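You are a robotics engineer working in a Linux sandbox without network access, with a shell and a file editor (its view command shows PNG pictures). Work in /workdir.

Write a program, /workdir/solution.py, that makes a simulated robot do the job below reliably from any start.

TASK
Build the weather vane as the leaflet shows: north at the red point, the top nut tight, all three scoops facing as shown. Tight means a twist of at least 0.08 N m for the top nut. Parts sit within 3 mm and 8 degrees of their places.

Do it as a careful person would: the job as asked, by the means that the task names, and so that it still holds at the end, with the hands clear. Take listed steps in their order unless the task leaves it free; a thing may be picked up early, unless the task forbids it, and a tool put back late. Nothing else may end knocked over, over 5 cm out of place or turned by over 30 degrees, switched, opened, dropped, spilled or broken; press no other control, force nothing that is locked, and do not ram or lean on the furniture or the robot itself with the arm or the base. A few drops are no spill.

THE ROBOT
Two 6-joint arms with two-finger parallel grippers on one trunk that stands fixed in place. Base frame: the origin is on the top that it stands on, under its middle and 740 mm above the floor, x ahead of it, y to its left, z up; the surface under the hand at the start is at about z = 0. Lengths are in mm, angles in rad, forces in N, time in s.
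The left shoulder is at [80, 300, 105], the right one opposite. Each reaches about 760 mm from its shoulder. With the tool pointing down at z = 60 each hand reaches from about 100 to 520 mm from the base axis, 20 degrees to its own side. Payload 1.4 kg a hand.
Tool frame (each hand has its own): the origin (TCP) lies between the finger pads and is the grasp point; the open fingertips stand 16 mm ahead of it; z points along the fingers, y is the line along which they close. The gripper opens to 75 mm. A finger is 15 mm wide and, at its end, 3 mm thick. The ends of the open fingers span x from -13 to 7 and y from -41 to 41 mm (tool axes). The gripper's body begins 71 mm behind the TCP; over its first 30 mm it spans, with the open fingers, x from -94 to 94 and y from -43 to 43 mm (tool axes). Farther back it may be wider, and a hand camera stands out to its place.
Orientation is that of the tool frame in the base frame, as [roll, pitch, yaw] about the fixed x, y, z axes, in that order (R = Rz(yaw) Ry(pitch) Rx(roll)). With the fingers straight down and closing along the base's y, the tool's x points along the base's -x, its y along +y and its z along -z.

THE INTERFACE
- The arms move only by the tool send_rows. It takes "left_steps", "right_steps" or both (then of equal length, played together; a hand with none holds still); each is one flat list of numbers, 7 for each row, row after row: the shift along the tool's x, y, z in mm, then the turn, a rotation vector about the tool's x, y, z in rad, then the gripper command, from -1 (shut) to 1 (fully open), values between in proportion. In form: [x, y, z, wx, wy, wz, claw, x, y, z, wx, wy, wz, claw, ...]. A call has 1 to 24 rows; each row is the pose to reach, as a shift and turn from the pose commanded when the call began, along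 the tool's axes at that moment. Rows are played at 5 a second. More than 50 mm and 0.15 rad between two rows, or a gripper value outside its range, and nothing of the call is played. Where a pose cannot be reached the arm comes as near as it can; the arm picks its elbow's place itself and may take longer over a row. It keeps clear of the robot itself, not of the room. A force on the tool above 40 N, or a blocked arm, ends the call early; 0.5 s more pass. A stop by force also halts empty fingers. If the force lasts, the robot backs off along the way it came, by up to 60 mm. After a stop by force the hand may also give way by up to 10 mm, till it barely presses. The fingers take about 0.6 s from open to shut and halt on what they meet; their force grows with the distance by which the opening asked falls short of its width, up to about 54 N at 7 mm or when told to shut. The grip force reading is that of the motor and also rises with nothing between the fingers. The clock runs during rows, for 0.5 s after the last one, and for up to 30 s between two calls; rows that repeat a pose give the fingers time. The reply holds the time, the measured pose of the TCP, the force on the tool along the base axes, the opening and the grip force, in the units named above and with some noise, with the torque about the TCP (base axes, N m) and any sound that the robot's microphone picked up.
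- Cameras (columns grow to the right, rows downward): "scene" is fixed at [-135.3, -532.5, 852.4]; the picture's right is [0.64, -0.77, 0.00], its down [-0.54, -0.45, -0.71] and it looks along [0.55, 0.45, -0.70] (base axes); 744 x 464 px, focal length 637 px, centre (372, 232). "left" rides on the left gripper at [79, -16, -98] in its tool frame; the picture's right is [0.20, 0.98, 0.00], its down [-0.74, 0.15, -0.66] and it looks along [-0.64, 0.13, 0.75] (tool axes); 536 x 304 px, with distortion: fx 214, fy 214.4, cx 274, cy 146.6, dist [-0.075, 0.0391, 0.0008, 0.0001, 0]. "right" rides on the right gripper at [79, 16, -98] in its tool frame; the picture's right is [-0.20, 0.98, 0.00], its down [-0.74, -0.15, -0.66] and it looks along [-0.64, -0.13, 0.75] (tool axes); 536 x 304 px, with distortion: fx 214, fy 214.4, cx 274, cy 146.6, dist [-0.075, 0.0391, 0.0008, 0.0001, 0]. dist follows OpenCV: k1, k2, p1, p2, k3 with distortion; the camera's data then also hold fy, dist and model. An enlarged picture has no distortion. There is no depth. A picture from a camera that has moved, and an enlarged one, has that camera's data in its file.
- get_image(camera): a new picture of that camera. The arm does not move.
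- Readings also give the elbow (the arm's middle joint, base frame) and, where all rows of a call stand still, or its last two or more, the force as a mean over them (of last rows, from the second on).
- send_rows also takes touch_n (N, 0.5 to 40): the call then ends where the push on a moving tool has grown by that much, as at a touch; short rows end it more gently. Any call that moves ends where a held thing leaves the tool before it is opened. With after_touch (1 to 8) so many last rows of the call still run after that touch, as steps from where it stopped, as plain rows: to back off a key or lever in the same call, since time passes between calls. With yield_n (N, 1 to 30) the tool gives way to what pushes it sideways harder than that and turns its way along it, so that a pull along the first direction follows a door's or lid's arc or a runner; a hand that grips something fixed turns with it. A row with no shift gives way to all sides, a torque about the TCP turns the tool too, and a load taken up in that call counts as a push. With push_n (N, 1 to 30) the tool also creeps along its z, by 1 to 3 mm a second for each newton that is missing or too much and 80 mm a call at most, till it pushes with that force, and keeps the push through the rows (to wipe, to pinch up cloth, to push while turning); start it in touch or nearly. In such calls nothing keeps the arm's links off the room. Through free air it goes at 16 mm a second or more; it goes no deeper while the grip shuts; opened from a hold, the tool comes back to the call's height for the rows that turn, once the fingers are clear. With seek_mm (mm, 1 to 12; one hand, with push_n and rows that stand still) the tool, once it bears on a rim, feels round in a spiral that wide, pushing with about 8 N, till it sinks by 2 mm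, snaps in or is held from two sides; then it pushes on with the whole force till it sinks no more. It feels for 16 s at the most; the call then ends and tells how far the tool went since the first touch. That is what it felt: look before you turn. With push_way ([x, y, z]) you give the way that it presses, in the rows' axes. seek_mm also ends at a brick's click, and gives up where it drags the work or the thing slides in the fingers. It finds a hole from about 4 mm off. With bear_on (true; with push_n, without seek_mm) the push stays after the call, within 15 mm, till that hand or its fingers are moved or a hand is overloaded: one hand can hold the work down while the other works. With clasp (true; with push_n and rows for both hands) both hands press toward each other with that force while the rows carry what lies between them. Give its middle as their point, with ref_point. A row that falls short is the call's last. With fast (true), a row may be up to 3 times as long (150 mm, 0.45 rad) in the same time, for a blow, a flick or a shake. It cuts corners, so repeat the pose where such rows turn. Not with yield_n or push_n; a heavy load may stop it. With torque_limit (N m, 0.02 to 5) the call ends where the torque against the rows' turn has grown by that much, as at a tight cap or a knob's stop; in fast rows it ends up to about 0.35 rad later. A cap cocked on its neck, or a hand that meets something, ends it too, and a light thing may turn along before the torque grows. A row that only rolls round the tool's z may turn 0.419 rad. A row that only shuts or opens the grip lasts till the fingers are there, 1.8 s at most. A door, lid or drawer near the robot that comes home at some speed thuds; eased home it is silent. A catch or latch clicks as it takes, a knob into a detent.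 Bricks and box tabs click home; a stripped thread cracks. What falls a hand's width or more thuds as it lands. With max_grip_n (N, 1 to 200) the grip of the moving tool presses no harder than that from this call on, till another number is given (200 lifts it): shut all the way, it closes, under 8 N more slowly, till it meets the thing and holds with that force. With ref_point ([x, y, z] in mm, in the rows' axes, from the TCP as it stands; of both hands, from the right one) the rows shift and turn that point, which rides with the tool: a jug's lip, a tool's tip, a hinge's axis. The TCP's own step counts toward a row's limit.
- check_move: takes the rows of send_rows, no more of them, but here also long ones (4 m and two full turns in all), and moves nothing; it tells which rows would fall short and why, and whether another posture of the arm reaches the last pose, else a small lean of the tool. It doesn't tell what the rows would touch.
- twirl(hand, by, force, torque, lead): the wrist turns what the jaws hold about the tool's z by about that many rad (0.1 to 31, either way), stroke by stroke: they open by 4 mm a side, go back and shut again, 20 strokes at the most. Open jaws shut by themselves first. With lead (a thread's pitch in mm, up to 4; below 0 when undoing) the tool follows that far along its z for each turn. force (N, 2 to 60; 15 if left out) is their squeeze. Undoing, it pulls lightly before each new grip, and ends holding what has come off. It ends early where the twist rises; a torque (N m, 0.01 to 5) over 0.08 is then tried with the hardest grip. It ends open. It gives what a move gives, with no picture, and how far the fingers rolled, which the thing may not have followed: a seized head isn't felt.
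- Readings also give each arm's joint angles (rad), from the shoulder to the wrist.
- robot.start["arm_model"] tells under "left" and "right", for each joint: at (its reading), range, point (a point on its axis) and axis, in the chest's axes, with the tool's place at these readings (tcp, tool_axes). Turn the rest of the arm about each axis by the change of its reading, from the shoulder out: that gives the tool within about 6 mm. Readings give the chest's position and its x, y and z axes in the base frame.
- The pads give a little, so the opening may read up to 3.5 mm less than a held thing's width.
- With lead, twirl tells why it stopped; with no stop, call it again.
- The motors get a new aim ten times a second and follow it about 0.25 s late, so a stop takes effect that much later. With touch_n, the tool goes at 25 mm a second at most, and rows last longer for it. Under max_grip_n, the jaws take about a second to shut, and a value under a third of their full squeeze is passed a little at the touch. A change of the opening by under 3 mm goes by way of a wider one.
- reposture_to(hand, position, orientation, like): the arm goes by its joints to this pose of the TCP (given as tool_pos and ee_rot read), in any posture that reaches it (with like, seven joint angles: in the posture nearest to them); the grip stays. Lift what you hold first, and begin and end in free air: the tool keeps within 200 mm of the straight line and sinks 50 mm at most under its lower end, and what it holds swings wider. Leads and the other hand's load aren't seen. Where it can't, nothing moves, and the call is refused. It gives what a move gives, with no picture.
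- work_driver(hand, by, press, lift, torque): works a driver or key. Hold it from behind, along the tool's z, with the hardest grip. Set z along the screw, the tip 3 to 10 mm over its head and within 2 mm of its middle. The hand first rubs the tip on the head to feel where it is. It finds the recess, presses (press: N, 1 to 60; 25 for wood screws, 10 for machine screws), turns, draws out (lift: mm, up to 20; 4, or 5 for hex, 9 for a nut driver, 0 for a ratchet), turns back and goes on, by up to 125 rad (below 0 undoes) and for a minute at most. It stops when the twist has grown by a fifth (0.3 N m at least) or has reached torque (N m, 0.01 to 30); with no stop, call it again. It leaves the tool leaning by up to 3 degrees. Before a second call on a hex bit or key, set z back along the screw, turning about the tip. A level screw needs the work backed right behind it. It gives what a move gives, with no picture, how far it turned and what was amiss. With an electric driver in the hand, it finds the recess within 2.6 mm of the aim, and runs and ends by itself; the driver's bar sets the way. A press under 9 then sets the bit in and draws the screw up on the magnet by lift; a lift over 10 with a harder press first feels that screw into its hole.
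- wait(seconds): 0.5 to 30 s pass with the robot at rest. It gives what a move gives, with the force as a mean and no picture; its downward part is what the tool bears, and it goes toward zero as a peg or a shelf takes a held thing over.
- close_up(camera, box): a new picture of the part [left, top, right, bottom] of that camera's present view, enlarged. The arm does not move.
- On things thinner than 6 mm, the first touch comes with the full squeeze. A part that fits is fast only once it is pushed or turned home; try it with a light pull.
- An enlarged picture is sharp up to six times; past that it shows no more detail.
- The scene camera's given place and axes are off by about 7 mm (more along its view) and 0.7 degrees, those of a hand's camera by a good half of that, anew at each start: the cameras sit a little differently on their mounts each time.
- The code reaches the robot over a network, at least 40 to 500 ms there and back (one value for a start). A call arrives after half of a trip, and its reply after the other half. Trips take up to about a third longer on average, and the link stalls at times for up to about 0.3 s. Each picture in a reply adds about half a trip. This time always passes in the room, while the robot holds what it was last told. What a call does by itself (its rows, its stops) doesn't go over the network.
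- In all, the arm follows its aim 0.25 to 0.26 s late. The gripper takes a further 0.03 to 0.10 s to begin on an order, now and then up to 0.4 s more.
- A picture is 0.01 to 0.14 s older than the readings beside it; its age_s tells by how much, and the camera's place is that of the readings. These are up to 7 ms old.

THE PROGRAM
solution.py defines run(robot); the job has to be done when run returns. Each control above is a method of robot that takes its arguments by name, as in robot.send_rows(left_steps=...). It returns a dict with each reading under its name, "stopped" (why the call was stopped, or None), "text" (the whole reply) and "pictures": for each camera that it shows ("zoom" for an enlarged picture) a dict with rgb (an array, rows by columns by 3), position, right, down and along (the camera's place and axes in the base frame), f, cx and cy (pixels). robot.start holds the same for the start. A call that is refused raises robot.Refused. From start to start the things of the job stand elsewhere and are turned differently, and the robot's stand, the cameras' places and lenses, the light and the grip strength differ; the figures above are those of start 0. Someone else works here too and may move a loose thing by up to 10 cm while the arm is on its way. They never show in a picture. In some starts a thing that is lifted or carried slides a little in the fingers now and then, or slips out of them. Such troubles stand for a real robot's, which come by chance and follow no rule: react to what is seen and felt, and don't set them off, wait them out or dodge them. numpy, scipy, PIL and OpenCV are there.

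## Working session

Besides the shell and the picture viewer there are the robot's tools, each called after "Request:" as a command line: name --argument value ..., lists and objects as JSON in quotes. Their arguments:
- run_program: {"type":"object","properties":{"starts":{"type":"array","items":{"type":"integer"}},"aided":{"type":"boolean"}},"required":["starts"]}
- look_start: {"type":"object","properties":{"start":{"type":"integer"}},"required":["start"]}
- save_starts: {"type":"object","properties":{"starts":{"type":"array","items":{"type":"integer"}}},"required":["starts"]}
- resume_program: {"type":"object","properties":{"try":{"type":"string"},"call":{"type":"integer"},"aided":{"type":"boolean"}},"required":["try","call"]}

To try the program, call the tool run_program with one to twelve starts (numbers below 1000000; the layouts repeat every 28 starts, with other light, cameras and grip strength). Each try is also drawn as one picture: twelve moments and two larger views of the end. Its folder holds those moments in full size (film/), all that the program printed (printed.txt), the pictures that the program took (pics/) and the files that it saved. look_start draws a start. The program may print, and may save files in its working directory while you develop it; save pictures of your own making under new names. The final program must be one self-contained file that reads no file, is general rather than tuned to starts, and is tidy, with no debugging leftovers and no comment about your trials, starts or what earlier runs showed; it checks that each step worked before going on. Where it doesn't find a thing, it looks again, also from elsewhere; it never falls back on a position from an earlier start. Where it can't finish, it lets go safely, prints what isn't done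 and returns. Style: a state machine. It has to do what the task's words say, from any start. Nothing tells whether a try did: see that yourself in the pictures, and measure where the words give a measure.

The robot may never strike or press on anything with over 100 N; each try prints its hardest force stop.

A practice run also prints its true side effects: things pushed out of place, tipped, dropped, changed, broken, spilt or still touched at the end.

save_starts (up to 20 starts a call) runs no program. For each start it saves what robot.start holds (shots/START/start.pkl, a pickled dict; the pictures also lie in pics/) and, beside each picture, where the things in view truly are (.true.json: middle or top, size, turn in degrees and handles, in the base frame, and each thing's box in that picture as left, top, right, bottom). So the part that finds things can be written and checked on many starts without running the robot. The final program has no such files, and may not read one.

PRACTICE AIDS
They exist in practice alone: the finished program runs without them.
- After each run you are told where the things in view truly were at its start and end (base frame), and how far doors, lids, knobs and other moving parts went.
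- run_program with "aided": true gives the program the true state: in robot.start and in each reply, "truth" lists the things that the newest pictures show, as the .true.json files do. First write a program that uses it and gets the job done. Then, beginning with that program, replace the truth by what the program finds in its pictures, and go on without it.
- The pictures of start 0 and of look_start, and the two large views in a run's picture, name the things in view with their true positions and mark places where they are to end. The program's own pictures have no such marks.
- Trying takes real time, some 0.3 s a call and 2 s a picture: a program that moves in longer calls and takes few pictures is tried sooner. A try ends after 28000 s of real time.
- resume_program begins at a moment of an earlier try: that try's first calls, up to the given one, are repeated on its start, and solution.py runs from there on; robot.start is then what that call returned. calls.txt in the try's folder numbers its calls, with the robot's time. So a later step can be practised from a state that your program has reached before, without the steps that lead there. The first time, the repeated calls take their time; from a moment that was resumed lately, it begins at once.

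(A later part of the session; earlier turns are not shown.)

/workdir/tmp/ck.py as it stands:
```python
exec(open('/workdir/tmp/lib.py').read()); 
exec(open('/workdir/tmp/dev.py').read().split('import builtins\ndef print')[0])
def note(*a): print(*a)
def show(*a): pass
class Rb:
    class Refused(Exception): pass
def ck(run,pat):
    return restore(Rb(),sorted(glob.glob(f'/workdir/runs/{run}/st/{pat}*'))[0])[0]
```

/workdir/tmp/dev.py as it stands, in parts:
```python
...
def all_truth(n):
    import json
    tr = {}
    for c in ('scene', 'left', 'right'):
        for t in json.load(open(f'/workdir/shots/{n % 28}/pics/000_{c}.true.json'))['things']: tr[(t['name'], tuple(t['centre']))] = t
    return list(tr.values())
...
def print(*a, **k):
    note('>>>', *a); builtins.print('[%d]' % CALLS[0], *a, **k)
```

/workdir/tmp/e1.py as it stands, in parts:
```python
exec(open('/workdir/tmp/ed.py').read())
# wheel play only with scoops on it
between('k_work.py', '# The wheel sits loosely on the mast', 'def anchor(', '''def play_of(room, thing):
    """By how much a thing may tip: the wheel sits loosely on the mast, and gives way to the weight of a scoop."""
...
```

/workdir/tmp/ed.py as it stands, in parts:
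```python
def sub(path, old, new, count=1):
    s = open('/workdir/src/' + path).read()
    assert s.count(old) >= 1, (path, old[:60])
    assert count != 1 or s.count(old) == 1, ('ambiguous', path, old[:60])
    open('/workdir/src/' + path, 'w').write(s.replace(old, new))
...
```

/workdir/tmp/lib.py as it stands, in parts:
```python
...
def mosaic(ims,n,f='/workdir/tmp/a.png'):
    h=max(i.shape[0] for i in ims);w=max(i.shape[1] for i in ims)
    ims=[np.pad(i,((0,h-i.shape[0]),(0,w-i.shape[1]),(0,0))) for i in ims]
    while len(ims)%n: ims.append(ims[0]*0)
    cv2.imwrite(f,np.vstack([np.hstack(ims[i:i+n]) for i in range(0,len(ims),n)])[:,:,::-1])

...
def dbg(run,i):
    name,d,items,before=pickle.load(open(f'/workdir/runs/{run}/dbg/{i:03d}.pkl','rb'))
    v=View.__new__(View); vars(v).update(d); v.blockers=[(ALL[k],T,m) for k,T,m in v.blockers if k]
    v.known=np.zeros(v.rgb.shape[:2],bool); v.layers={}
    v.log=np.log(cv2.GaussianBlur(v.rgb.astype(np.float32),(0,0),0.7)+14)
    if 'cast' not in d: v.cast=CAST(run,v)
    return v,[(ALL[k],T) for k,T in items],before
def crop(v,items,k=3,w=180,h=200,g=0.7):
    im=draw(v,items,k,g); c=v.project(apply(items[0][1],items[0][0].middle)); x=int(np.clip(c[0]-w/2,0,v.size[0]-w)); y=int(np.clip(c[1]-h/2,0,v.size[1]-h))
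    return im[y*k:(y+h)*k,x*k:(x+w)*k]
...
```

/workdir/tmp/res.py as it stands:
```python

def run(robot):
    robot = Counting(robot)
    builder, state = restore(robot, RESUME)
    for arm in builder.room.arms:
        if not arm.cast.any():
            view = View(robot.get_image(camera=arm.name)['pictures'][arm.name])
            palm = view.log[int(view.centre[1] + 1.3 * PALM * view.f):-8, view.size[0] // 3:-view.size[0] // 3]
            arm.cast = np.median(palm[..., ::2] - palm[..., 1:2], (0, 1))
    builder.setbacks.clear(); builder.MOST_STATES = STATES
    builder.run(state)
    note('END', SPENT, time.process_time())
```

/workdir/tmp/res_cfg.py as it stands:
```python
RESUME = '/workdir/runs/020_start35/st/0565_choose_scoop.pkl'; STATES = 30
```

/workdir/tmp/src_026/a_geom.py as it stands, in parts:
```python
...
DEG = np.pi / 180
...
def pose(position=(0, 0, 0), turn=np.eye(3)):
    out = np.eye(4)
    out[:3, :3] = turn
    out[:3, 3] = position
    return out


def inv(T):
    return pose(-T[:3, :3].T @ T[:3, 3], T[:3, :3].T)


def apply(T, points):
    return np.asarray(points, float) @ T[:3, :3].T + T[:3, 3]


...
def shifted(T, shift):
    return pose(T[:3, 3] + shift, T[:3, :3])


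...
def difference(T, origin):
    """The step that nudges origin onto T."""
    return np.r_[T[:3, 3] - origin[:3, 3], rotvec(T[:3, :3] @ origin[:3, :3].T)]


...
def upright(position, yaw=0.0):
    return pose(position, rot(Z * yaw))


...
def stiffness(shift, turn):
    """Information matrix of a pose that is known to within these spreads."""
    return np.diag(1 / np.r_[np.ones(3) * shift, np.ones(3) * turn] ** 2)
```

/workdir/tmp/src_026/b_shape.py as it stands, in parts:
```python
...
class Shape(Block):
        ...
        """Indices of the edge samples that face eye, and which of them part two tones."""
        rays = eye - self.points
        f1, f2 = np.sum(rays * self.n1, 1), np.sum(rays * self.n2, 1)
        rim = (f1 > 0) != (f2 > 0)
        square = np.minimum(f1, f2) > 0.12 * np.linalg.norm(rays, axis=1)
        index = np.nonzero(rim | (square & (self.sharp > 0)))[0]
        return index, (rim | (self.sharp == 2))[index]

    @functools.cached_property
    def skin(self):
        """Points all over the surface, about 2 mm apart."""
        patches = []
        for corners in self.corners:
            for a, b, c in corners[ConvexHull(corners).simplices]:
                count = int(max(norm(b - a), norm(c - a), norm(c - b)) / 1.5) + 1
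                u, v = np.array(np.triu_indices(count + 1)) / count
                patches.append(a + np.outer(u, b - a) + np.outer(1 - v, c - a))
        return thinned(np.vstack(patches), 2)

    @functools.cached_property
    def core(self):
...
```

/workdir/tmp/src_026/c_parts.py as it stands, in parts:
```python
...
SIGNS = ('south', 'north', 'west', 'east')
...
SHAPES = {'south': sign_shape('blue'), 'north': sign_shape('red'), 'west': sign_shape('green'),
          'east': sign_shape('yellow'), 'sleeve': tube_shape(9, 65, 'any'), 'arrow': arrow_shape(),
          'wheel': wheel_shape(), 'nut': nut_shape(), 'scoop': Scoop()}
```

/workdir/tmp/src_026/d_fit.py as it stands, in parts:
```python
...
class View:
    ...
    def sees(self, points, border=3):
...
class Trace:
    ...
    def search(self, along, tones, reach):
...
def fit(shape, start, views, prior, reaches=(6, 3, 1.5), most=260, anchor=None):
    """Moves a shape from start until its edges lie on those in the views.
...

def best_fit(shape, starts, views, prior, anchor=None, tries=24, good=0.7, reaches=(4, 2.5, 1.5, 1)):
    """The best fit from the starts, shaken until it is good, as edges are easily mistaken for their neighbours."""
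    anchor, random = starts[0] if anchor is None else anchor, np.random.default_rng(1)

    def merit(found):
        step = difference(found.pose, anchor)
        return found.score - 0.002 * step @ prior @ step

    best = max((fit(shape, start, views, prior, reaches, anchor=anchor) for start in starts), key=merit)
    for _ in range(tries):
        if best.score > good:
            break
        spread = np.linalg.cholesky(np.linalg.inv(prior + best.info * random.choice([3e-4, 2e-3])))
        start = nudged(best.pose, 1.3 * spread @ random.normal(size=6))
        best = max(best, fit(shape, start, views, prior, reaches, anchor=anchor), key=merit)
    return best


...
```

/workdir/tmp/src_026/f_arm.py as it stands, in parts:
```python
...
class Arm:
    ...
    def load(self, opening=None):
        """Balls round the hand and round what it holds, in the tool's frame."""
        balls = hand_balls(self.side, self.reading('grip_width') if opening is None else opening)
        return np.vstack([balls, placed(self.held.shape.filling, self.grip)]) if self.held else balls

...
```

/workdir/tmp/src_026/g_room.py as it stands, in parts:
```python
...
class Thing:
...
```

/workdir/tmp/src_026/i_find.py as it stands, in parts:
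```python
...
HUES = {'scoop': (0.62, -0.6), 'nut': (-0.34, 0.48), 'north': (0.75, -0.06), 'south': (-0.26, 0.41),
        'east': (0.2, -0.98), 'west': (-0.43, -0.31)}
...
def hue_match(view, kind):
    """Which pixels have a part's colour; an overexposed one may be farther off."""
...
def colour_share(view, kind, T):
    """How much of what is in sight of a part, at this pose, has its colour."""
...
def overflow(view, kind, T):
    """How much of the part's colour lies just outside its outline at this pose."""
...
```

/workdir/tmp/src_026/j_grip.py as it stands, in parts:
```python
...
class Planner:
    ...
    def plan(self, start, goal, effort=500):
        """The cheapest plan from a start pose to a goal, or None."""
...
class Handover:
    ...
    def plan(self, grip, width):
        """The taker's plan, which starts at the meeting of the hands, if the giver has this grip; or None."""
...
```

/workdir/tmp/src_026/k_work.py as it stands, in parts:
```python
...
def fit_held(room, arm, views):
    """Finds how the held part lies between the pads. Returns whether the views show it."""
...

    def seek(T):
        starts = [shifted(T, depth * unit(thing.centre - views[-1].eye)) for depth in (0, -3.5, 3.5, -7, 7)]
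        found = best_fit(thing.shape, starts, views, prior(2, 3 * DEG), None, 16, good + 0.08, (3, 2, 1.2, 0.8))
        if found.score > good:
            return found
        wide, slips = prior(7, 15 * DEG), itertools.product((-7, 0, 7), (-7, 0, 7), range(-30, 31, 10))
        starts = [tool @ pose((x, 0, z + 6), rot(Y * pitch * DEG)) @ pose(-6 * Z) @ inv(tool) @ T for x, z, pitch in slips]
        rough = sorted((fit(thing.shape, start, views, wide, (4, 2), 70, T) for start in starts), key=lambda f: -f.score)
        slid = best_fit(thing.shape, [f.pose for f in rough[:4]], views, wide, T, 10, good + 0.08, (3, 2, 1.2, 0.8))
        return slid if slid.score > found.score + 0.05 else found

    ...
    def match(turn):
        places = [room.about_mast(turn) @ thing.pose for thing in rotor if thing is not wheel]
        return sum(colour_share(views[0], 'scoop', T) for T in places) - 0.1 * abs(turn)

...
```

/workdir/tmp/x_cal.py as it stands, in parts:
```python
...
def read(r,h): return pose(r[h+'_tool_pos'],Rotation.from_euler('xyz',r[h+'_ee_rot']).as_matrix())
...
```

View /workdir/tmp/a.png

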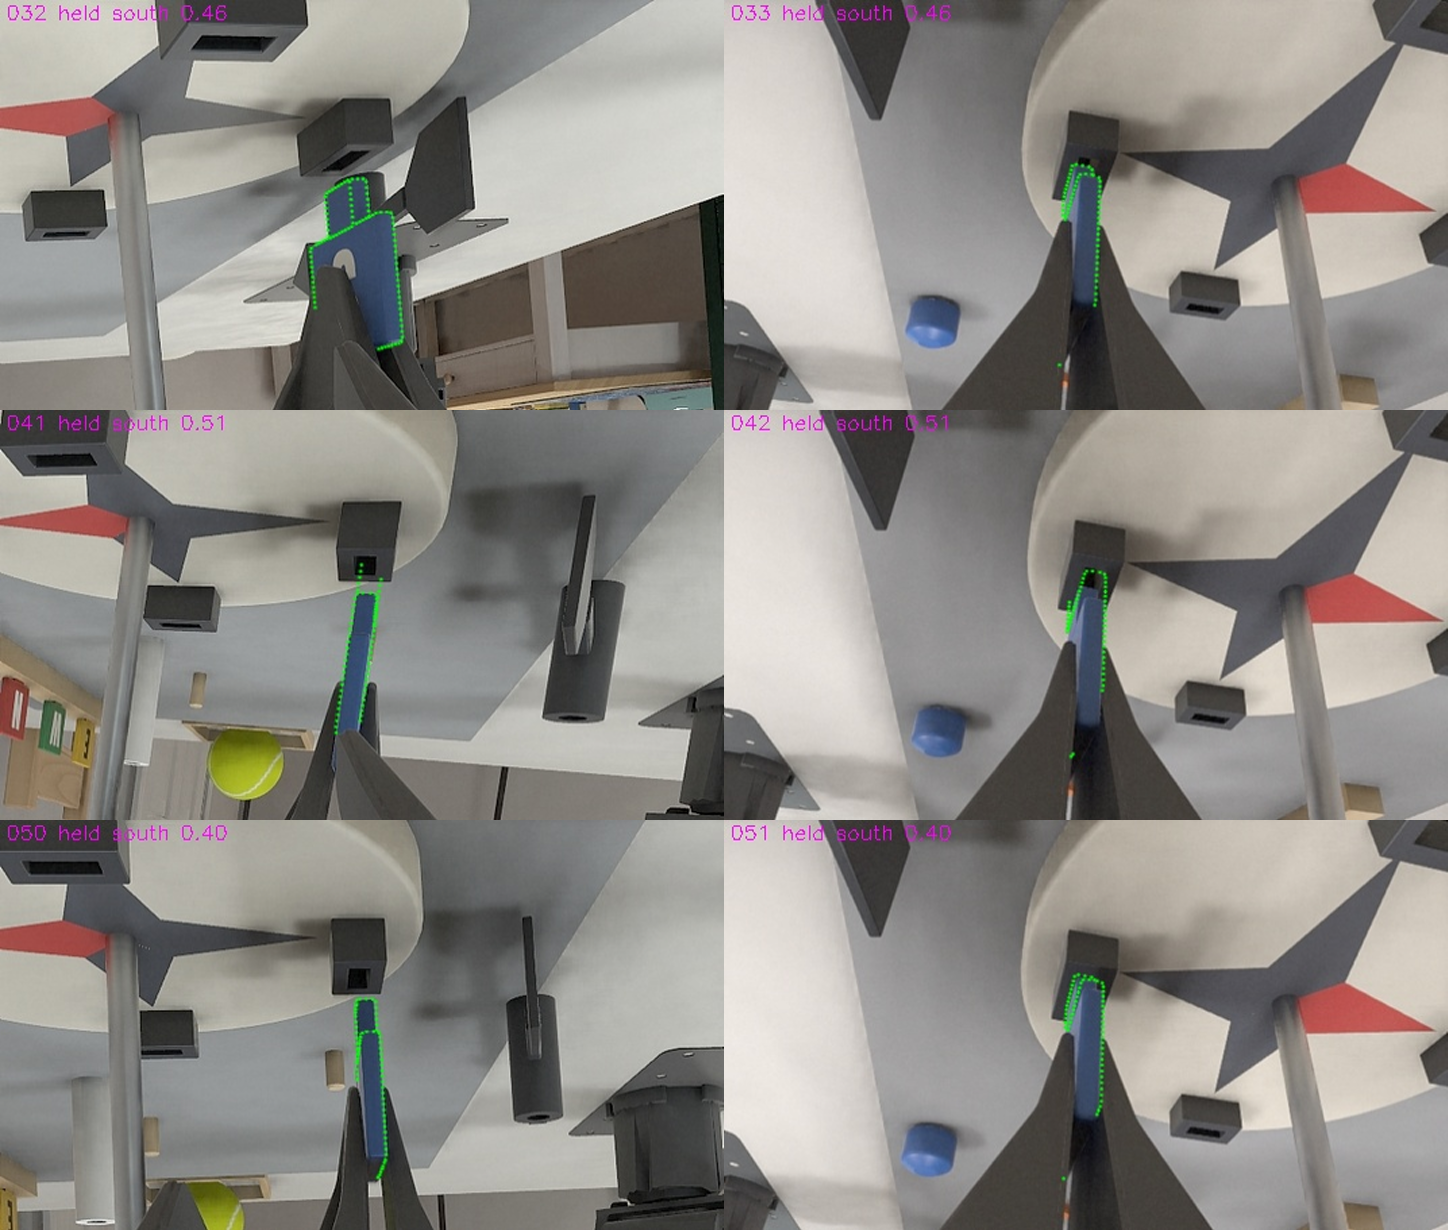

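```bash
cd /workdir && cat > tmp/t_sg.py <<'EOF'
exec(open('/workdir/tmp/lib.py').read())
import os
rows=[]
for run in sorted(os.path.basename(d) for p in sys.argv[1:] for d in glob.glob(f'/workdir/runs/{p}_start*') if os.path.isdir(d)):
    L=open(f'/workdir/runs/{run}/log.txt').read()
    for blk in L.split('== STATE ')[1:]:
        m=re.match(r'(\d+)_fit_(south|north|east|west)',blk)
        if not m: continue
        kind=m.group(2); G=[np.array(re.findall(r'\[([^\[\]]*)\]',l)[-1].split(),float) for l in blk.split('\n') if ' guide ' in l]
        S=[l for l in blk.split('\n') if ' guide ' in l]
        k=[i for i,l in enumerate(S) if re.search(r'guide \[\s*6\.6',l)]
        if not k: continue
        h,e=G[k[0]-1],G[k[0]]; ok='Setback' not in blk
        way=np.array([np.sign(h[4]),-np.sign(h[3])]); sw=slice(None) if kind in('south','north') else slice(None,None,-1)
        held=re.findall(r'held \w+ ([\d.]+) \[(.*)\]',blk)[-1]
        rows.append((ok,run[-3:],m.group(1),kind,way,(h[:2]*way)[sw],(e[:2]*way)[sw],e[2],held[0],np.array(held[1].split(),float)[:3]))
print(len(rows),sum(not r[0] for r in rows))
for r in rows:
    if not r[0]: print(*r[1:5],'hover',r[5].round(1),'end',r[6].round(1),'h %.1f'%r[7],r[8],r[9].round(1))
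for kind in ('south','north','west','east'):
    for w in itertools.product((1,-1),repeat=2):
        R=[r for r in rows if r[3]==kind and tuple(r[4])==w]
        if R: E=np.array([r[6] for r in R if r[0]]).reshape(-1,2); print(kind,w,len(R),'fail',sum(not r[0] for r in R),'ok end',E.mean(0).round(1) if len(E) else '',E.std(0).round(1) if len(E) else '')
EOF
python3 tmp/t_sg.py 025 026
```

```text
118 22
112 0073 south [-1.  1.] hover [-1.9 -2.1] end [1.5 2.8] h 11.1 0.47 [ 0.4  0.5 -0.1]
115 0075 south [-1. -1.] hover [-2.4 -2.3] end [-1.5 -2.4] h 4.0 0.42 [-0.1 -0.2  0. ]
122 0079 south [-1. -1.] hover [-1.1 -2.3] end [2.8 1. ] h 11.8 0.38 [-0.   0.4  0.4]
125 0105 north [1. 1.] hover [-1.4 -2.8] end [1.  1.1] h 11.4 0.47 [-0.1 -0.   0.2]
126 0105 south [-1. -1.] hover [-1.6 -2. ] end [0.8 0.3] h 11.8 0.49 [-0.4  0.8 -0.1]
140 0073 south [-1. -1.] hover [-1.5 -2.7] end [3. 2.] h 11.4 0.46 [-0.3  1.  -0.4]
140 0085 south [ 1. -1.] hover [-2.2 -2.8] end [4.  1.4] h 3.0 0.51 [ 0.1 -1.9 -8.8]
140 0102 south [-1.  1.] hover [-1.4 -2. ] end [2.4 4.3] h 11.3 0.40 [ 0.5  2.8 -0.7]
140 0118 south [-1.  1.] hover [-1.2 -1.8] end [2.6 4.8] h 11.6 0.34 [-0.1  0.1 -0.1]
140 0132 south [1. 1.] hover [-2.4 -2. ] end [2.6 4.9] h 8.9 0.48 [-0.7 -1.9 -2. ]
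141 0071 south [-1. -1.] hover [-1.8 -1.6] end [ 7.7 -0.1] h -3.2 0.44 [-0.4 -3.  -5.6]
141 0089 south [1. 1.] hover [-1.9 -2.1] end [2.  4.1] h 10.7 0.44 [ 1.3  1.2 -0. ]
159 0083 south [-1. -1.] hover [-1.5 -2.8] end [ 8.9 -2.5] h 1.7 0.37 [-0.2 -0.5 -1.4]
159 0099 south [ 1. -1.] hover [-1.6 -3. ] end [9.4 3. ] h 4.6 0.43 [1.2 1.7 0.5]
161 0100 north [1. 1.] hover [-2.2 -2. ] end [ 0.2 -0.6] h 11.6 0.52 [-0.2  0.1  0.2]
162 0102 north [1. 1.] hover [-1.2 -2.8] end [-1.  -1.3] h 15.6 0.49 [-0.5 -0.3  0.2]
163 0150 west [-1.  1.] hover [-2.  -2.4] end [3.1 4.7] h 12.0 0.44 [-1.4 -0.9  0.1]
163 0164 west [ 1. -1.] hover [-2.  -2.4] end [10.5  5.7] h 4.2 0.38 [-0.2  0.   0.2]
166 0106 north [1. 1.] hover [-1.4 -2.4] end [1.1 1.4] h 11.4 0.48 [-0.1 -0.1 -0. ]
167 0083 south [-1.  1.] hover [-1.4 -1.8] end [0.8 1.4] h 12.0 0.50 [ 0.1 -0.   0.5]
167 0128 north [1. 1.] hover [-1.3 -2.4] end [1.4 0.4] h 11.7 0.45 [-1.1 -1.2 -0.4]
167 0141 north [ 1. -1.] hover [-1.7 -2.5] end [7.1 5.6] h 0.8 0.50 [0.8 0.9 0.4]
south (1, 1) 4 fail 2 ok end [1.1 0.6] [0.4 0.7]
south (1, -1) 6 fail 2 ok end [1.1 0.6] [0.5 0.8]
south (-1, 1) 11 fail 4 ok end [0.8 2. ] [0.8 1.1]
south (-1, -1) 17 fail 6 ok end [0.2 0.1] [1.2 1.3]
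north (1, 1) 25 fail 5 ok end [0.6 0.7] [1.3 1.5]
north (1, -1) 2 fail 1 ok end [-0.3 -1.9] [0. 0.]
north (-1, 1) 3 fail 0 ok end [2.4 1.3] [1.2 0.7]
west (1, -1) 1 fail 1 ok end  
west (-1, 1) 24 fail 1 ok end [0.4 1.1] [0.4 0.6]
west (-1, -1) 1 fail 0 ok end [1.9 0.4] [0. 0.]
east (1, -1) 6 fail 0 ok end [-0.2  0.3] [0.4 0.5]
east (-1, 1) 2 fail 0 ok end [5.4 4.2] [4.6 3.6]
east (-1, -1) 16 fail 0 ok end [0.5 0.8] [0.4 0.5]
```

```bash
cd /workdir && sed -n 1,20p src/i_find.py && grep -n "def colour_share" -B22 -A14 src/i_find.py | sed -n 1,60p && cat > tmp/t_sd.py <<'EOF'
exec(open('/workdir/tmp/ck.py').read())
import os
D=[]
for run in sorted(os.path.basename(d) for p in ('025','026') for d in glob.glob(f'/workdir/runs/{p}_start*') if os.path.isdir(d)):
    L=open(f'/workdir/runs/{run}/log.txt').read(); n=int(run.split('start')[1])
    tb=[t for t in all_truth(n) if 'base' in t['name']][0]['centre']
    for blk in L.split('== STATE ')[1:]:
        m=re.match(r'(\d+)_fit_(south|north|east|west)',blk)
        if not m: continue
        kind=m.group(2); b=ck(run,blk.split()[0]); arm=b.holder; W=b.room.base.pose@inv(upright((tb[0],tb[1],11)))
        truth=None; ids=[]; sets=[]
        for l in blk.split('\n'):
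            t=re.match(r'\s+truth \d+ %s sign \[(.*)\] (\S+) (\S+)'%kind,l)
            if t: truth=apply(W,np.array(t.group(1).split(','),float))
            t=re.match(r'(\d+) held',l)
            if t: ids.append(int(t.group(1)))
            elif ids: sets.append((ids,cur)); ids=[]
            if ' anchor ' in l: cur=truth
            if t: truth=None
        for k,(ids,truth) in enumerate(sets):
            D.append(dict(run=run,kind=kind,ids=ids,truth=truth,grip=arm.grip,ok='Setback' not in blk,last=k==len(sets)-1,seat=b.plan.seat))
pickle.dump(D,open('tmp/signs.pkl','wb')); print(len(D),sum(d['truth'] is not None for d in D))
for kind in SIGNS:
    E=[]
    for d in D:
        if d['kind']==kind and d['truth'] is not None:
            _,_,items,_=pickle.load(open(f"runs/{d['run']}/dbg/{d['ids'][0]:03d}.pkl",'rb')); T=items[0][1]
            e=(apply(T,SHAPES[kind].middle)-d['truth'])@d['seat'][:3,:3]; E.append(e)
            if np.abs(e).max()>2: print('  ',d['run'][-3:],d['ids'],e.round(1),d['ok'],d['last'])
    print(kind,len(E),np.sqrt(np.mean(np.square(E),0)))
EOF
python3 tmp/t_sd.py
```

```text
# ---------------------------------------------------------------- finding the loose parts

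# The colours of the parts against grey, as log(red / green) and log(blue / green).
HUES = {'scoop': (0.62, -0.6), 'nut': (-0.34, 0.48), 'north': (0.75, -0.06), 'south': (-0.26, 0.41),
        'east': (0.2, -0.98), 'west': (-0.43, -0.31)}
NEAREST, FARTHEST, WIDEST = 110.0, 630.0, 600.0


# The ways in which a part may stand or lie: pitch, roll, period and step of its yaw in degrees, and how odd it is.
RESTS = {'scoop': [(-75, 0, 360, 15, 0), (-54, 0, 360, 15, 0), (-105, 0, 360, 15, 0), (0, 0, 360, 15, 0),
                   (90, 0, 360, 15, 0.03), (-40, -70, 360, 20, 0.03), (-40, 70, 360, 20, 0.03)],
         'sleeve': [(0, 0, 1, 1, 0), (90, 0, 180, 7.5, 0)],
         'nut': [(0, 0, 1, 1, 0), (180, 0, 1, 1, 0.04), (90, 0, 360, 20, 0.04)],
         'arrow': [(0, 0, 360, 5, 0), (180, 0, 360, 5, 0.04), (0, 90, 360, 5, 0.04), (0, -90, 360, 5, 0.04)],
         'wheel': [(0, 0, 120, 5, 0), (180, 0, 120, 5, 0.15)],
         **dict.fromkeys(SIGNS, [(0, 0, 180, 12, 0), (90, 0, 360, 10, 0.02), (55, 0, 360, 15, 0.06),
                                 (0, 90, 360, 12, 0.08), (0, 180, 180, 12, 0.1)])}
# The ways in which a part is laid down, likewise.
35-    corners = np.vstack(shape.corners) @ turn.T
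36-    return pose(place - np.r_[(turn @ shape.middle)[:2], corners[:, 2].min()], turn)
37-
38-
39-def hue_match(view, kind):
40-    """Which pixels have a part's colour; an overexposed one may be farther off."""
41-    if kind not in view.layers:
42-        hue = np.array(HUES[kind])
43-        along, across = (view.chroma @ way / (hue @ hue) for way in (hue, hue[::-1] * [-1, 1]))
44-        leeway = np.where(view.rgb.max(2) > 247, 0.52, 0.33)
45-        view.layers[kind] = (along > 0.45) & (np.abs(across) < leeway * along)
46-    return view.layers[kind]
47-
48-
49-def silhouette(view, shape, T):
50-    mask = np.zeros(view.known.shape, np.uint8)
51-    for corners in shape.corners:
52-        pixels = np.clip(view.project(apply(T, corners)), -5000, 5000).round().astype(np.int32)
53-        cv2.fillConvexPoly(mask, cv2.convexHull(pixels), 1)
54-    return mask > 0
55-
56-
57:def colour_share(view, kind, T):
58-    """How much of what is in sight of a part, at this pose, has its colour."""
59-    points = apply(T, SHAPES[kind].core)
60-    pixels = view.project(points[view.sees(points)]).round().astype(int)
61-    if not len(pixels):
62-        return 0.0
63-    if kind in HUES:
64-        return float(hue_match(view, kind)[pixels[:, 1], pixels[:, 0]].mean())
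65-    grey = np.abs(view.chroma[pixels[:, 1], pixels[:, 0]]).max(1) < 0.2
66-    lightness = view.log[pixels[:, 1], pixels[:, 0]].mean(1) - np.quantile(view.log, 0.7)
67-    return float(np.mean(grey & (lightness < -0.2 if kind == 'arrow' else lightness > -0.7)))
68-
69-
70-def overflow(view, kind, T):
71-    """How much of the part's colour lies just outside its outline at this pose."""
236 216
   140 [41, 42] [-0.3  1.7 -9.4] False True
   140 [64, 65] [-0.4 -2.1 -0.7] False False
   141 [30, 31] [ 0.1 -4.4 -6. ] False True
   159 [34, 35] [ 0.9 -2.  -2.9] False False
   159 [38, 39] [ 0.5 -3.6 -3.8] False True
   159 [43, 44] [ 0.5 -3.  -4.3] False False
   159 [47, 48] [ 0.7 -3.1 -3. ] False True
south 64 [0.37 1.13 1.69]
north 53 [0.53 0.46 0.36]
west 51 [0.36 0.39 0.35]
east 48 [0.43 0.38 0.43]
```

```bash
cd /workdir && sed -n 70,82p src/i_find.py; grep -n "CONTRASTS" -B3 -A6 src/b_shape.py | head -30; python3 - <<'EOF'
exec(open('/workdir/tmp/lib.py').read())
ims=[]
for run,ids in (('026_start159',(38,39)),('026_start141',(30,31))):
    for i in ids:
        v,items,_=dbg(run,i); im=crop(v,items,3,120,170)
        ims.append(im)
        m=hue_match(v,'south'); v.rgb=np.where(m[...,None],255,v.rgb//2).astype(np.uint8); ims.append(crop(v,items,3,120,170))
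mosaic(ims,4)
EOF
```

```text
def overflow(view, kind, T):
    """How much of the part's colour lies just outside its outline at this pose."""
    if kind not in HUES:
        return 0.0
    outside = cv2.distanceTransform((~silhouette(view, SHAPES[kind], T)).astype(np.uint8), cv2.DIST_L2, 3)
    outside *= (T[:3, 3] - view.eye) @ view.pose[:3, 2] / view.f
    rim = (outside > 1.5) & (outside < 5) & ~view.known
    return float(hue_match(view, kind)[rim].mean()) if rim.any() else 0.0


def mask_known(room, view, things, rest=False):
    """Marks the pixels that show these things; with rest, also those that show the arms or lie beyond the table."""
    width, height = view.size
154-    'wood': (0.9, 0, -0.9),
155-}
156-TONES = list(CONTRAST)
157:CONTRASTS = np.array(list(CONTRAST.values()), np.float32)
158-
```

View /workdir/tmp/a.png

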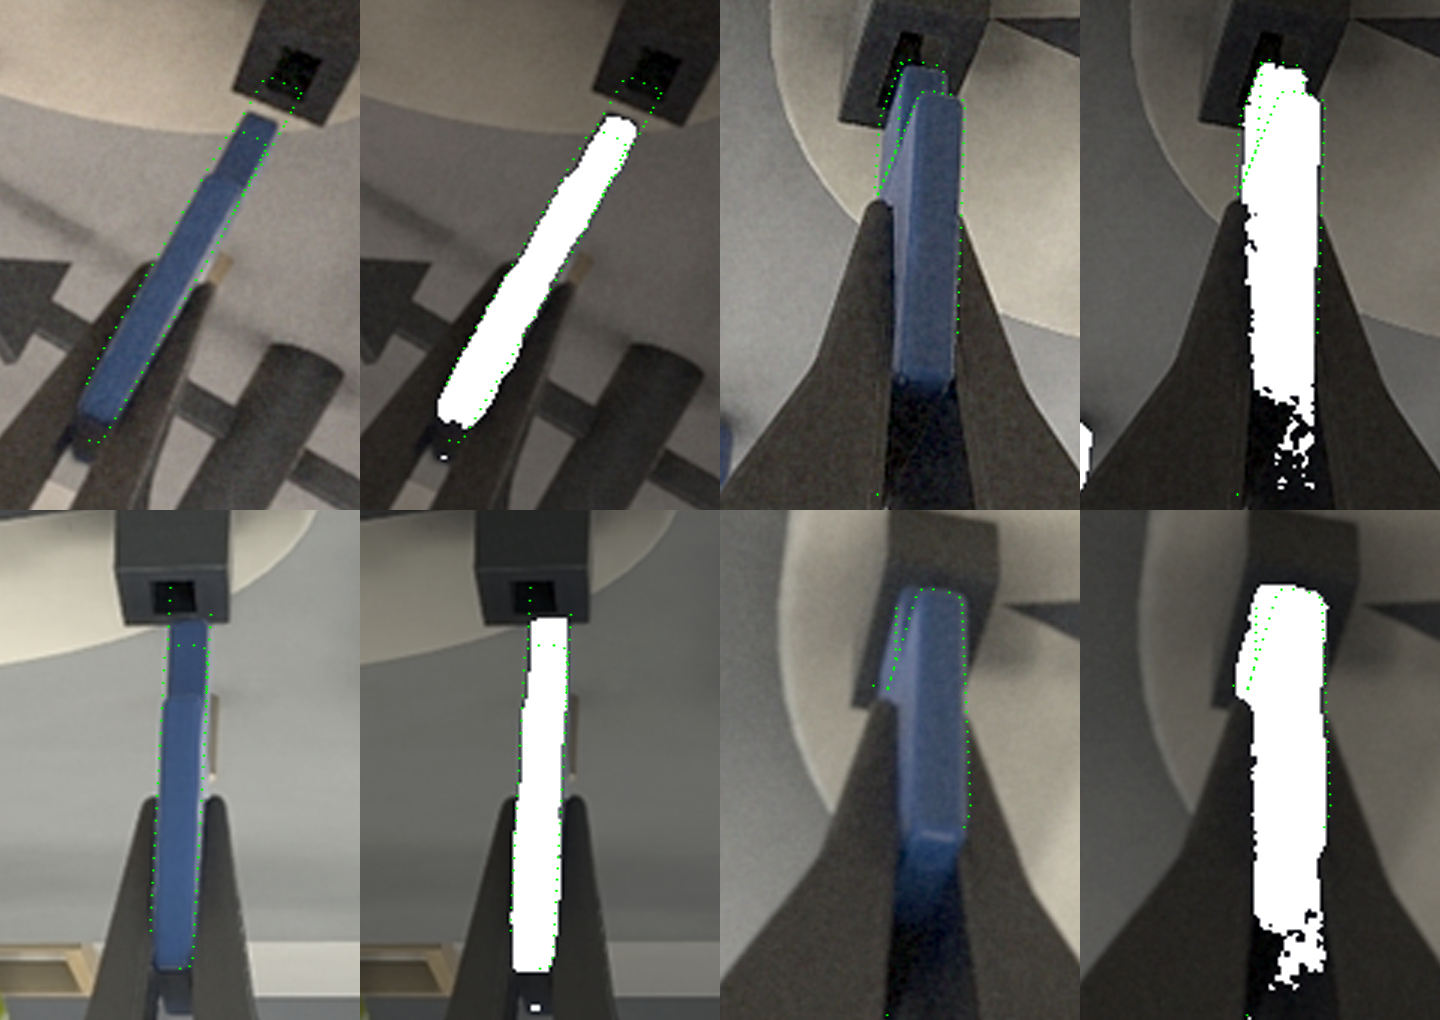

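```bash
cd /workdir && grep -n "core" src/b_shape.py | head; cat > tmp/e2.py <<'EOF'
exec(open('/workdir/tmp/ed.py').read())
sub('d_fit.py', '''tries=24, good=0.7, reaches=(4, 2.5, 1.5, 1)):
    """The best fit from the starts, shaken until it is good, as edges are easily mistaken for their neighbours."""
''', '''tries=24, good=0.7, reaches=(4, 2.5, 1.5, 1), bonus=None):
    """The best fit from the starts, shaken until it is good, as edges are easily mistaken for their neighbours.

    bonus tells what else than its edges speaks for a pose.
    """
''')
sub('d_fit.py', '''    def merit(found):
        step = difference(found.pose, anchor)
        return found.score - 0.002 * step @ prior @ step
''', '''    @functools.cache
    def merit(found):
        step = difference(found.pose, anchor)
        return found.score - 0.002 * step @ prior @ step + (bonus(found.pose) if bonus else 0)
''')
sub('k_work.py', '''    def seek(T):
''', '''    def colour(T):
        shares = [colour_share(view, thing.kind, T) - overflow(view, thing.kind, T) for view in views if thing.kind in HUES]
        return CW * sum(shares) / len(views)

    def seek(T):
''')
sub('k_work.py', 'good + 0.08, (3, 2, 1.2, 0.8))', 'good + 0.08, (3, 2, 1.2, 0.8), colour)', 2)
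sub('k_work.py', 'return slid if slid.score > found.score + 0.05 else found', 'return slid if slid.score + colour(slid.pose) > found.score + colour(found.pose) + 0.05 else found')
EOF
python3 tmp/e2.py; cat > tmp/t_sf.py <<'EOF'
exec(open('/workdir/tmp/ck.py').read())
D=pickle.load(open('tmp/signs.pkl','rb')); kinds=sys.argv[1].split(',')
class R: screen=staticmethod(lambda v,b=():v)
class A: empty=False
for CW in map(float,sys.argv[2:]):
    E=[]; t=time.time(); out=[]
    for d in D:
        if d['kind'] in kinds and d['truth'] is not None:
            vs=[dbg(d['run'],i) for i in d['ids']]; a=A(); a.grip=d['grip']; a.tool=vs[0][2]@inv(a.grip); a.held=Thing(d['kind'],SHAPES[d['kind']])
            ok=fit_held(R,a,[v[0] for v in vs]); T=a.held.pose
            e=(apply(T,SHAPES[d['kind']].middle)-d['truth'])@d['seat'][:3,:3]; E.append(e)
            if np.abs(e).max()>1.5: out.append('%s/%d %s'%(d['run'][-3:],d['ids'][0],e.round(1)))
    print(CW,len(E),np.sqrt(np.mean(np.square(E),0)),'%.0fs'%(time.time()-t),*out,flush=True)
EOF
(python3 tmp/t_sf.py south 0.5 2 > /tmp/a.txt 2>&1 & python3 tmp/t_sf.py south 1 0 > /tmp/b.txt 2>&1; wait; cat /tmp/a.txt /tmp/b.txt | cut -c1-500)
```

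```text
121:    def core(self):
0.5 64 [0.37 0.93 0.71] 167s 140/41 [-0.4  2.   0.1] 140/64 [-0.4 -2.1 -0.7] 141/26 [ 0.8 -2.   0.4] 141/30 [ 0.1 -2.7 -0.7] 159/38 [ 0.5 -3.7 -3.8] 159/43 [ 0.5 -2.2 -2.7] 164/33 [-0.2 -1.6 -0.1]
2.0 64 [0.37 0.94 0.78] 140s 140/64 [-0.4 -2.1 -0.7] 141/26 [ 0.8 -2.   0.4] 141/30 [ 0.1 -3.4 -2.6] 159/38 [ 0.5 -3.7 -3.8] 159/43 [ 0.5 -2.2 -2.7]
1.0 64 [0.37 0.9  0.71] 166s 140/64 [-0.4 -2.1 -0.7] 141/26 [ 0.8 -2.   0.4] 141/30 [ 0.1 -2.7 -0.7] 159/38 [ 0.5 -3.7 -3.8] 159/43 [ 0.5 -2.2 -2.7] 164/33 [-0.2 -1.6 -0.1]
0.0 64 [0.37 1.14 1.7 ] 142s 140/41 [-0.3  1.6 -9.4] 140/64 [-0.4 -2.1 -0.7] 141/26 [ 0.8 -2.   0.4] 141/30 [ 0.1 -4.4 -6.1] 159/34 [ 0.9 -2.  -2.9] 159/38 [ 0.5 -3.7 -3.8] 159/43 [ 0.5 -3.  -4.3] 159/47 [ 0.7 -3.2 -3.1] 164/33 [-0.2 -1.6 -0.1]
```

```bash
cd /workdir && sed -n 108,156p src/b_shape.py; cat > tmp/t1.py <<'EOF'
exec(open('/workdir/tmp/ck.py').read())
D=pickle.load(open('tmp/signs.pkl','rb'))
for d in D:
    if (d['run'][-3:],d['ids'][0]) in (('159',38),('141',30),('159',43)):
        vs=[dbg(d['run'],i) for i in d['ids']]; views=[v[0] for v in vs]; T=vs[0][1][0][1]; sh=SHAPES['south']
        T2=shifted(T,d['truth']-apply(T,sh.middle)); f=fit(sh,T2,views,stiffness(2,3*DEG),(2,1.2,.8)); f0=fit(sh,T,views,stiffness(2,3*DEG),(1.2,.8))
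        for X_,s in ((T,f0.score),(T2,0),(f.pose,f.score)): print(d['ids'],round(s,2),(apply(X_,sh.middle)-d['truth']).round(1),[(round(colour_share(v,'south',X_),2),round(overflow(v,'south',X_),2),int(v.sees(apply(X_,sh.core)).sum())) for v in views])
EOF
python3 tmp/t1.py
```

```text
    def skin(self):
        """Points all over the surface, about 2 mm apart."""
        patches = []
        for corners in self.corners:
            for a, b, c in corners[ConvexHull(corners).simplices]:
                count = int(max(norm(b - a), norm(c - a), norm(c - b)) / 1.5) + 1
                u, v = np.array(np.triu_indices(count + 1)) / count
                patches.append(a + np.outer(u, b - a) + np.outer(1 - v, c - a))
        return thinned(np.vstack(patches), 2)

    def core(self):
        """Points well inside the solids."""
        return np.vstack([c.mean(0) + share * (c - c.mean(0)) for c in self.corners for share in (0.6, 0.8)])

    def tree(self):
        return cKDTree(self.skin)

    def filling(self):
        """Balls (x, y, z, radius) that stand for the shape when it is carried."""
        points = thinned(self.skin, 7)
        return np.c_[points, np.ones(len(points))]

    def gap(self, points, within):
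        """Distance of points from the shape; where it is over within, a smaller one may be given."""
        gap = np.linalg.norm(np.maximum(np.abs(points - self.middle) - self.half, 0), axis=-1)
        near = gap < within
        if near.any():
            gap[near] = self.tree.query(points[near], eps=0.05)[0]
        return gap


# How a tone stands out from what lies round it, as weights of log red, green and blue.
CONTRAST = {
    'any': (0, 0, 0),
    'dark': (-0.33, -0.33, -0.33),
    'light': (0.33, 0.33, 0.33),
    'orange': (0.5, 0, -0.5),
    'red': (0.6, -0.6, 0),
    'blue': (-0.6, 0, 0.6),
    'green': (-0.7, 0.7, 0),
    'yellow': (0.2, 0.3, -0.5),
    'wood': (0.9, 0, -0.9),
}
TONES = list(CONTRAST)
[30, 31] 0.43 [ 0.2 -4.4 -6. ] [(0.91, 0.0, 55), (0.84, 0.06, 37)]
[30, 31] 0 [0. 0. 0.] [(0.89, 0.0, 55), (0.88, 0.02, 49)]
[30, 31] 0.4 [ 0.2 -3.4 -0.3] [(0.95, 0.0, 58), (0.87, 0.05, 39)]
[38, 39] 0.38 [ 0.5 -3.6 -3.8] [(0.9, 0.0, 58), (0.87, 0.01, 45)]
[38, 39] 0 [0. 0. 0.] [(0.87, 0.0, 54), (0.91, 0.01, 46)]
[38, 39] 0.34 [-0.   0.  -0.3] [(0.82, 0.0, 57), (0.94, 0.01, 47)]
[43, 44] 0.42 [ 0.5 -3.  -4.3] [(0.87, 0.0, 60), (0.97, 0.02, 40)]
[43, 44] 0 [0. 0. 0.] [(0.86, 0.0, 63), (0.97, 0.01, 38)]
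[43, 44] 0.45 [ 0.3 -0.2 -0.6] [(0.92, 0.0, 64), (0.98, 0.01, 43)]
```

```bash
cd /workdir && ls src tmp/src_026 && wc -l src/*.py && diff -r src tmp/src_026; cat xb.sh rs.sh
```

```text
src:
a_geom.py
b_shape.py
c_parts.py
d_fit.py
e_kin.py
f_arm.py
g_room.py
h_cal.py
i_find.py
j_grip.py
k_work.py
l_hand.py
m_states.py

tmp/src_026:
a_geom.py
b_shape.py
c_parts.py
d_fit.py
e_kin.py
f_arm.py
g_room.py
h_cal.py
i_find.py
j_grip.py
k_work.py
l_hand.py
m_states.py
   104 src/a_geom.py
   158 src/b_shape.py
    83 src/c_parts.py
   260 src/d_fit.py
   135 src/e_kin.py
   221 src/f_arm.py
   334 src/g_room.py
   144 src/h_cal.py
   273 src/i_find.py
   254 src/j_grip.py
   287 src/k_work.py
   336 src/l_hand.py
   303 src/m_states.py
  2892 total
diff -r src/d_fit.py tmp/src_026/d_fit.py
208,212c208,209
< def best_fit(shape, starts, views, prior, anchor=None, tries=24, good=0.7, reaches=(4, 2.5, 1.5, 1), bonus=None):
<     """The best fit from the starts, shaken until it is good, as edges are easily mistaken for their neighbours.
< 
<     bonus tells what else than its edges speaks for a pose.
<     """
---
> def best_fit(shape, starts, views, prior, anchor=None, tries=24, good=0.7, reaches=(4, 2.5, 1.5, 1)):
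>     """The best fit from the starts, shaken until it is good, as edges are easily mistaken for their neighbours."""
215d211
<     @functools.cache
218c214
<         return found.score - 0.002 * step @ prior @ step + (bonus(found.pose) if bonus else 0)
---
>         return found.score - 0.002 * step @ prior @ step
diff -r src/k_work.py tmp/src_026/k_work.py
144,147d143
<     def colour(T):
<         shares = [colour_share(view, thing.kind, T) - overflow(view, thing.kind, T) for view in views if thing.kind in HUES]
<         return CW * sum(shares) / len(views)
< 
150c146
<         found = best_fit(thing.shape, starts, views, prior(2, 3 * DEG), None, 16, good + 0.08, (3, 2, 1.2, 0.8), colour)
---
>         found = best_fit(thing.shape, starts, views, prior(2, 3 * DEG), None, 16, good + 0.08, (3, 2, 1.2, 0.8))
156,157c152,153
<         slid = best_fit(thing.shape, [f.pose for f in rough[:4]], views, wide, T, 10, good + 0.08, (3, 2, 1.2, 0.8), colour)
<         return slid if slid.score + colour(slid.pose) > found.score + colour(found.pose) + 0.05 else found
---
>         slid = best_fit(thing.shape, [f.pose for f in rough[:4]], views, wide, T, 10, good + 0.08, (3, 2, 1.2, 0.8))
>         return slid if slid.score > found.score + 0.05 else found
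#!/bin/bash
# usage: xb.sh LIMIT files...   (development build with watchdog)
L=$1; shift
(cat "$@"; echo; echo "LIMIT = $L"; cat tmp/watchdog.py) > solution.py; python3 -m py_compile solution.py
#!/bin/bash
# usage: rs.sh RUN/st/file.pkl STATES [limit]
echo "RESUME = '/workdir/runs/$1'; STATES = $2" > tmp/res_cfg.py
./xb.sh ${3:-2400} src/*.py tmp/dev.py tmp/res_cfg.py tmp/res.py
```

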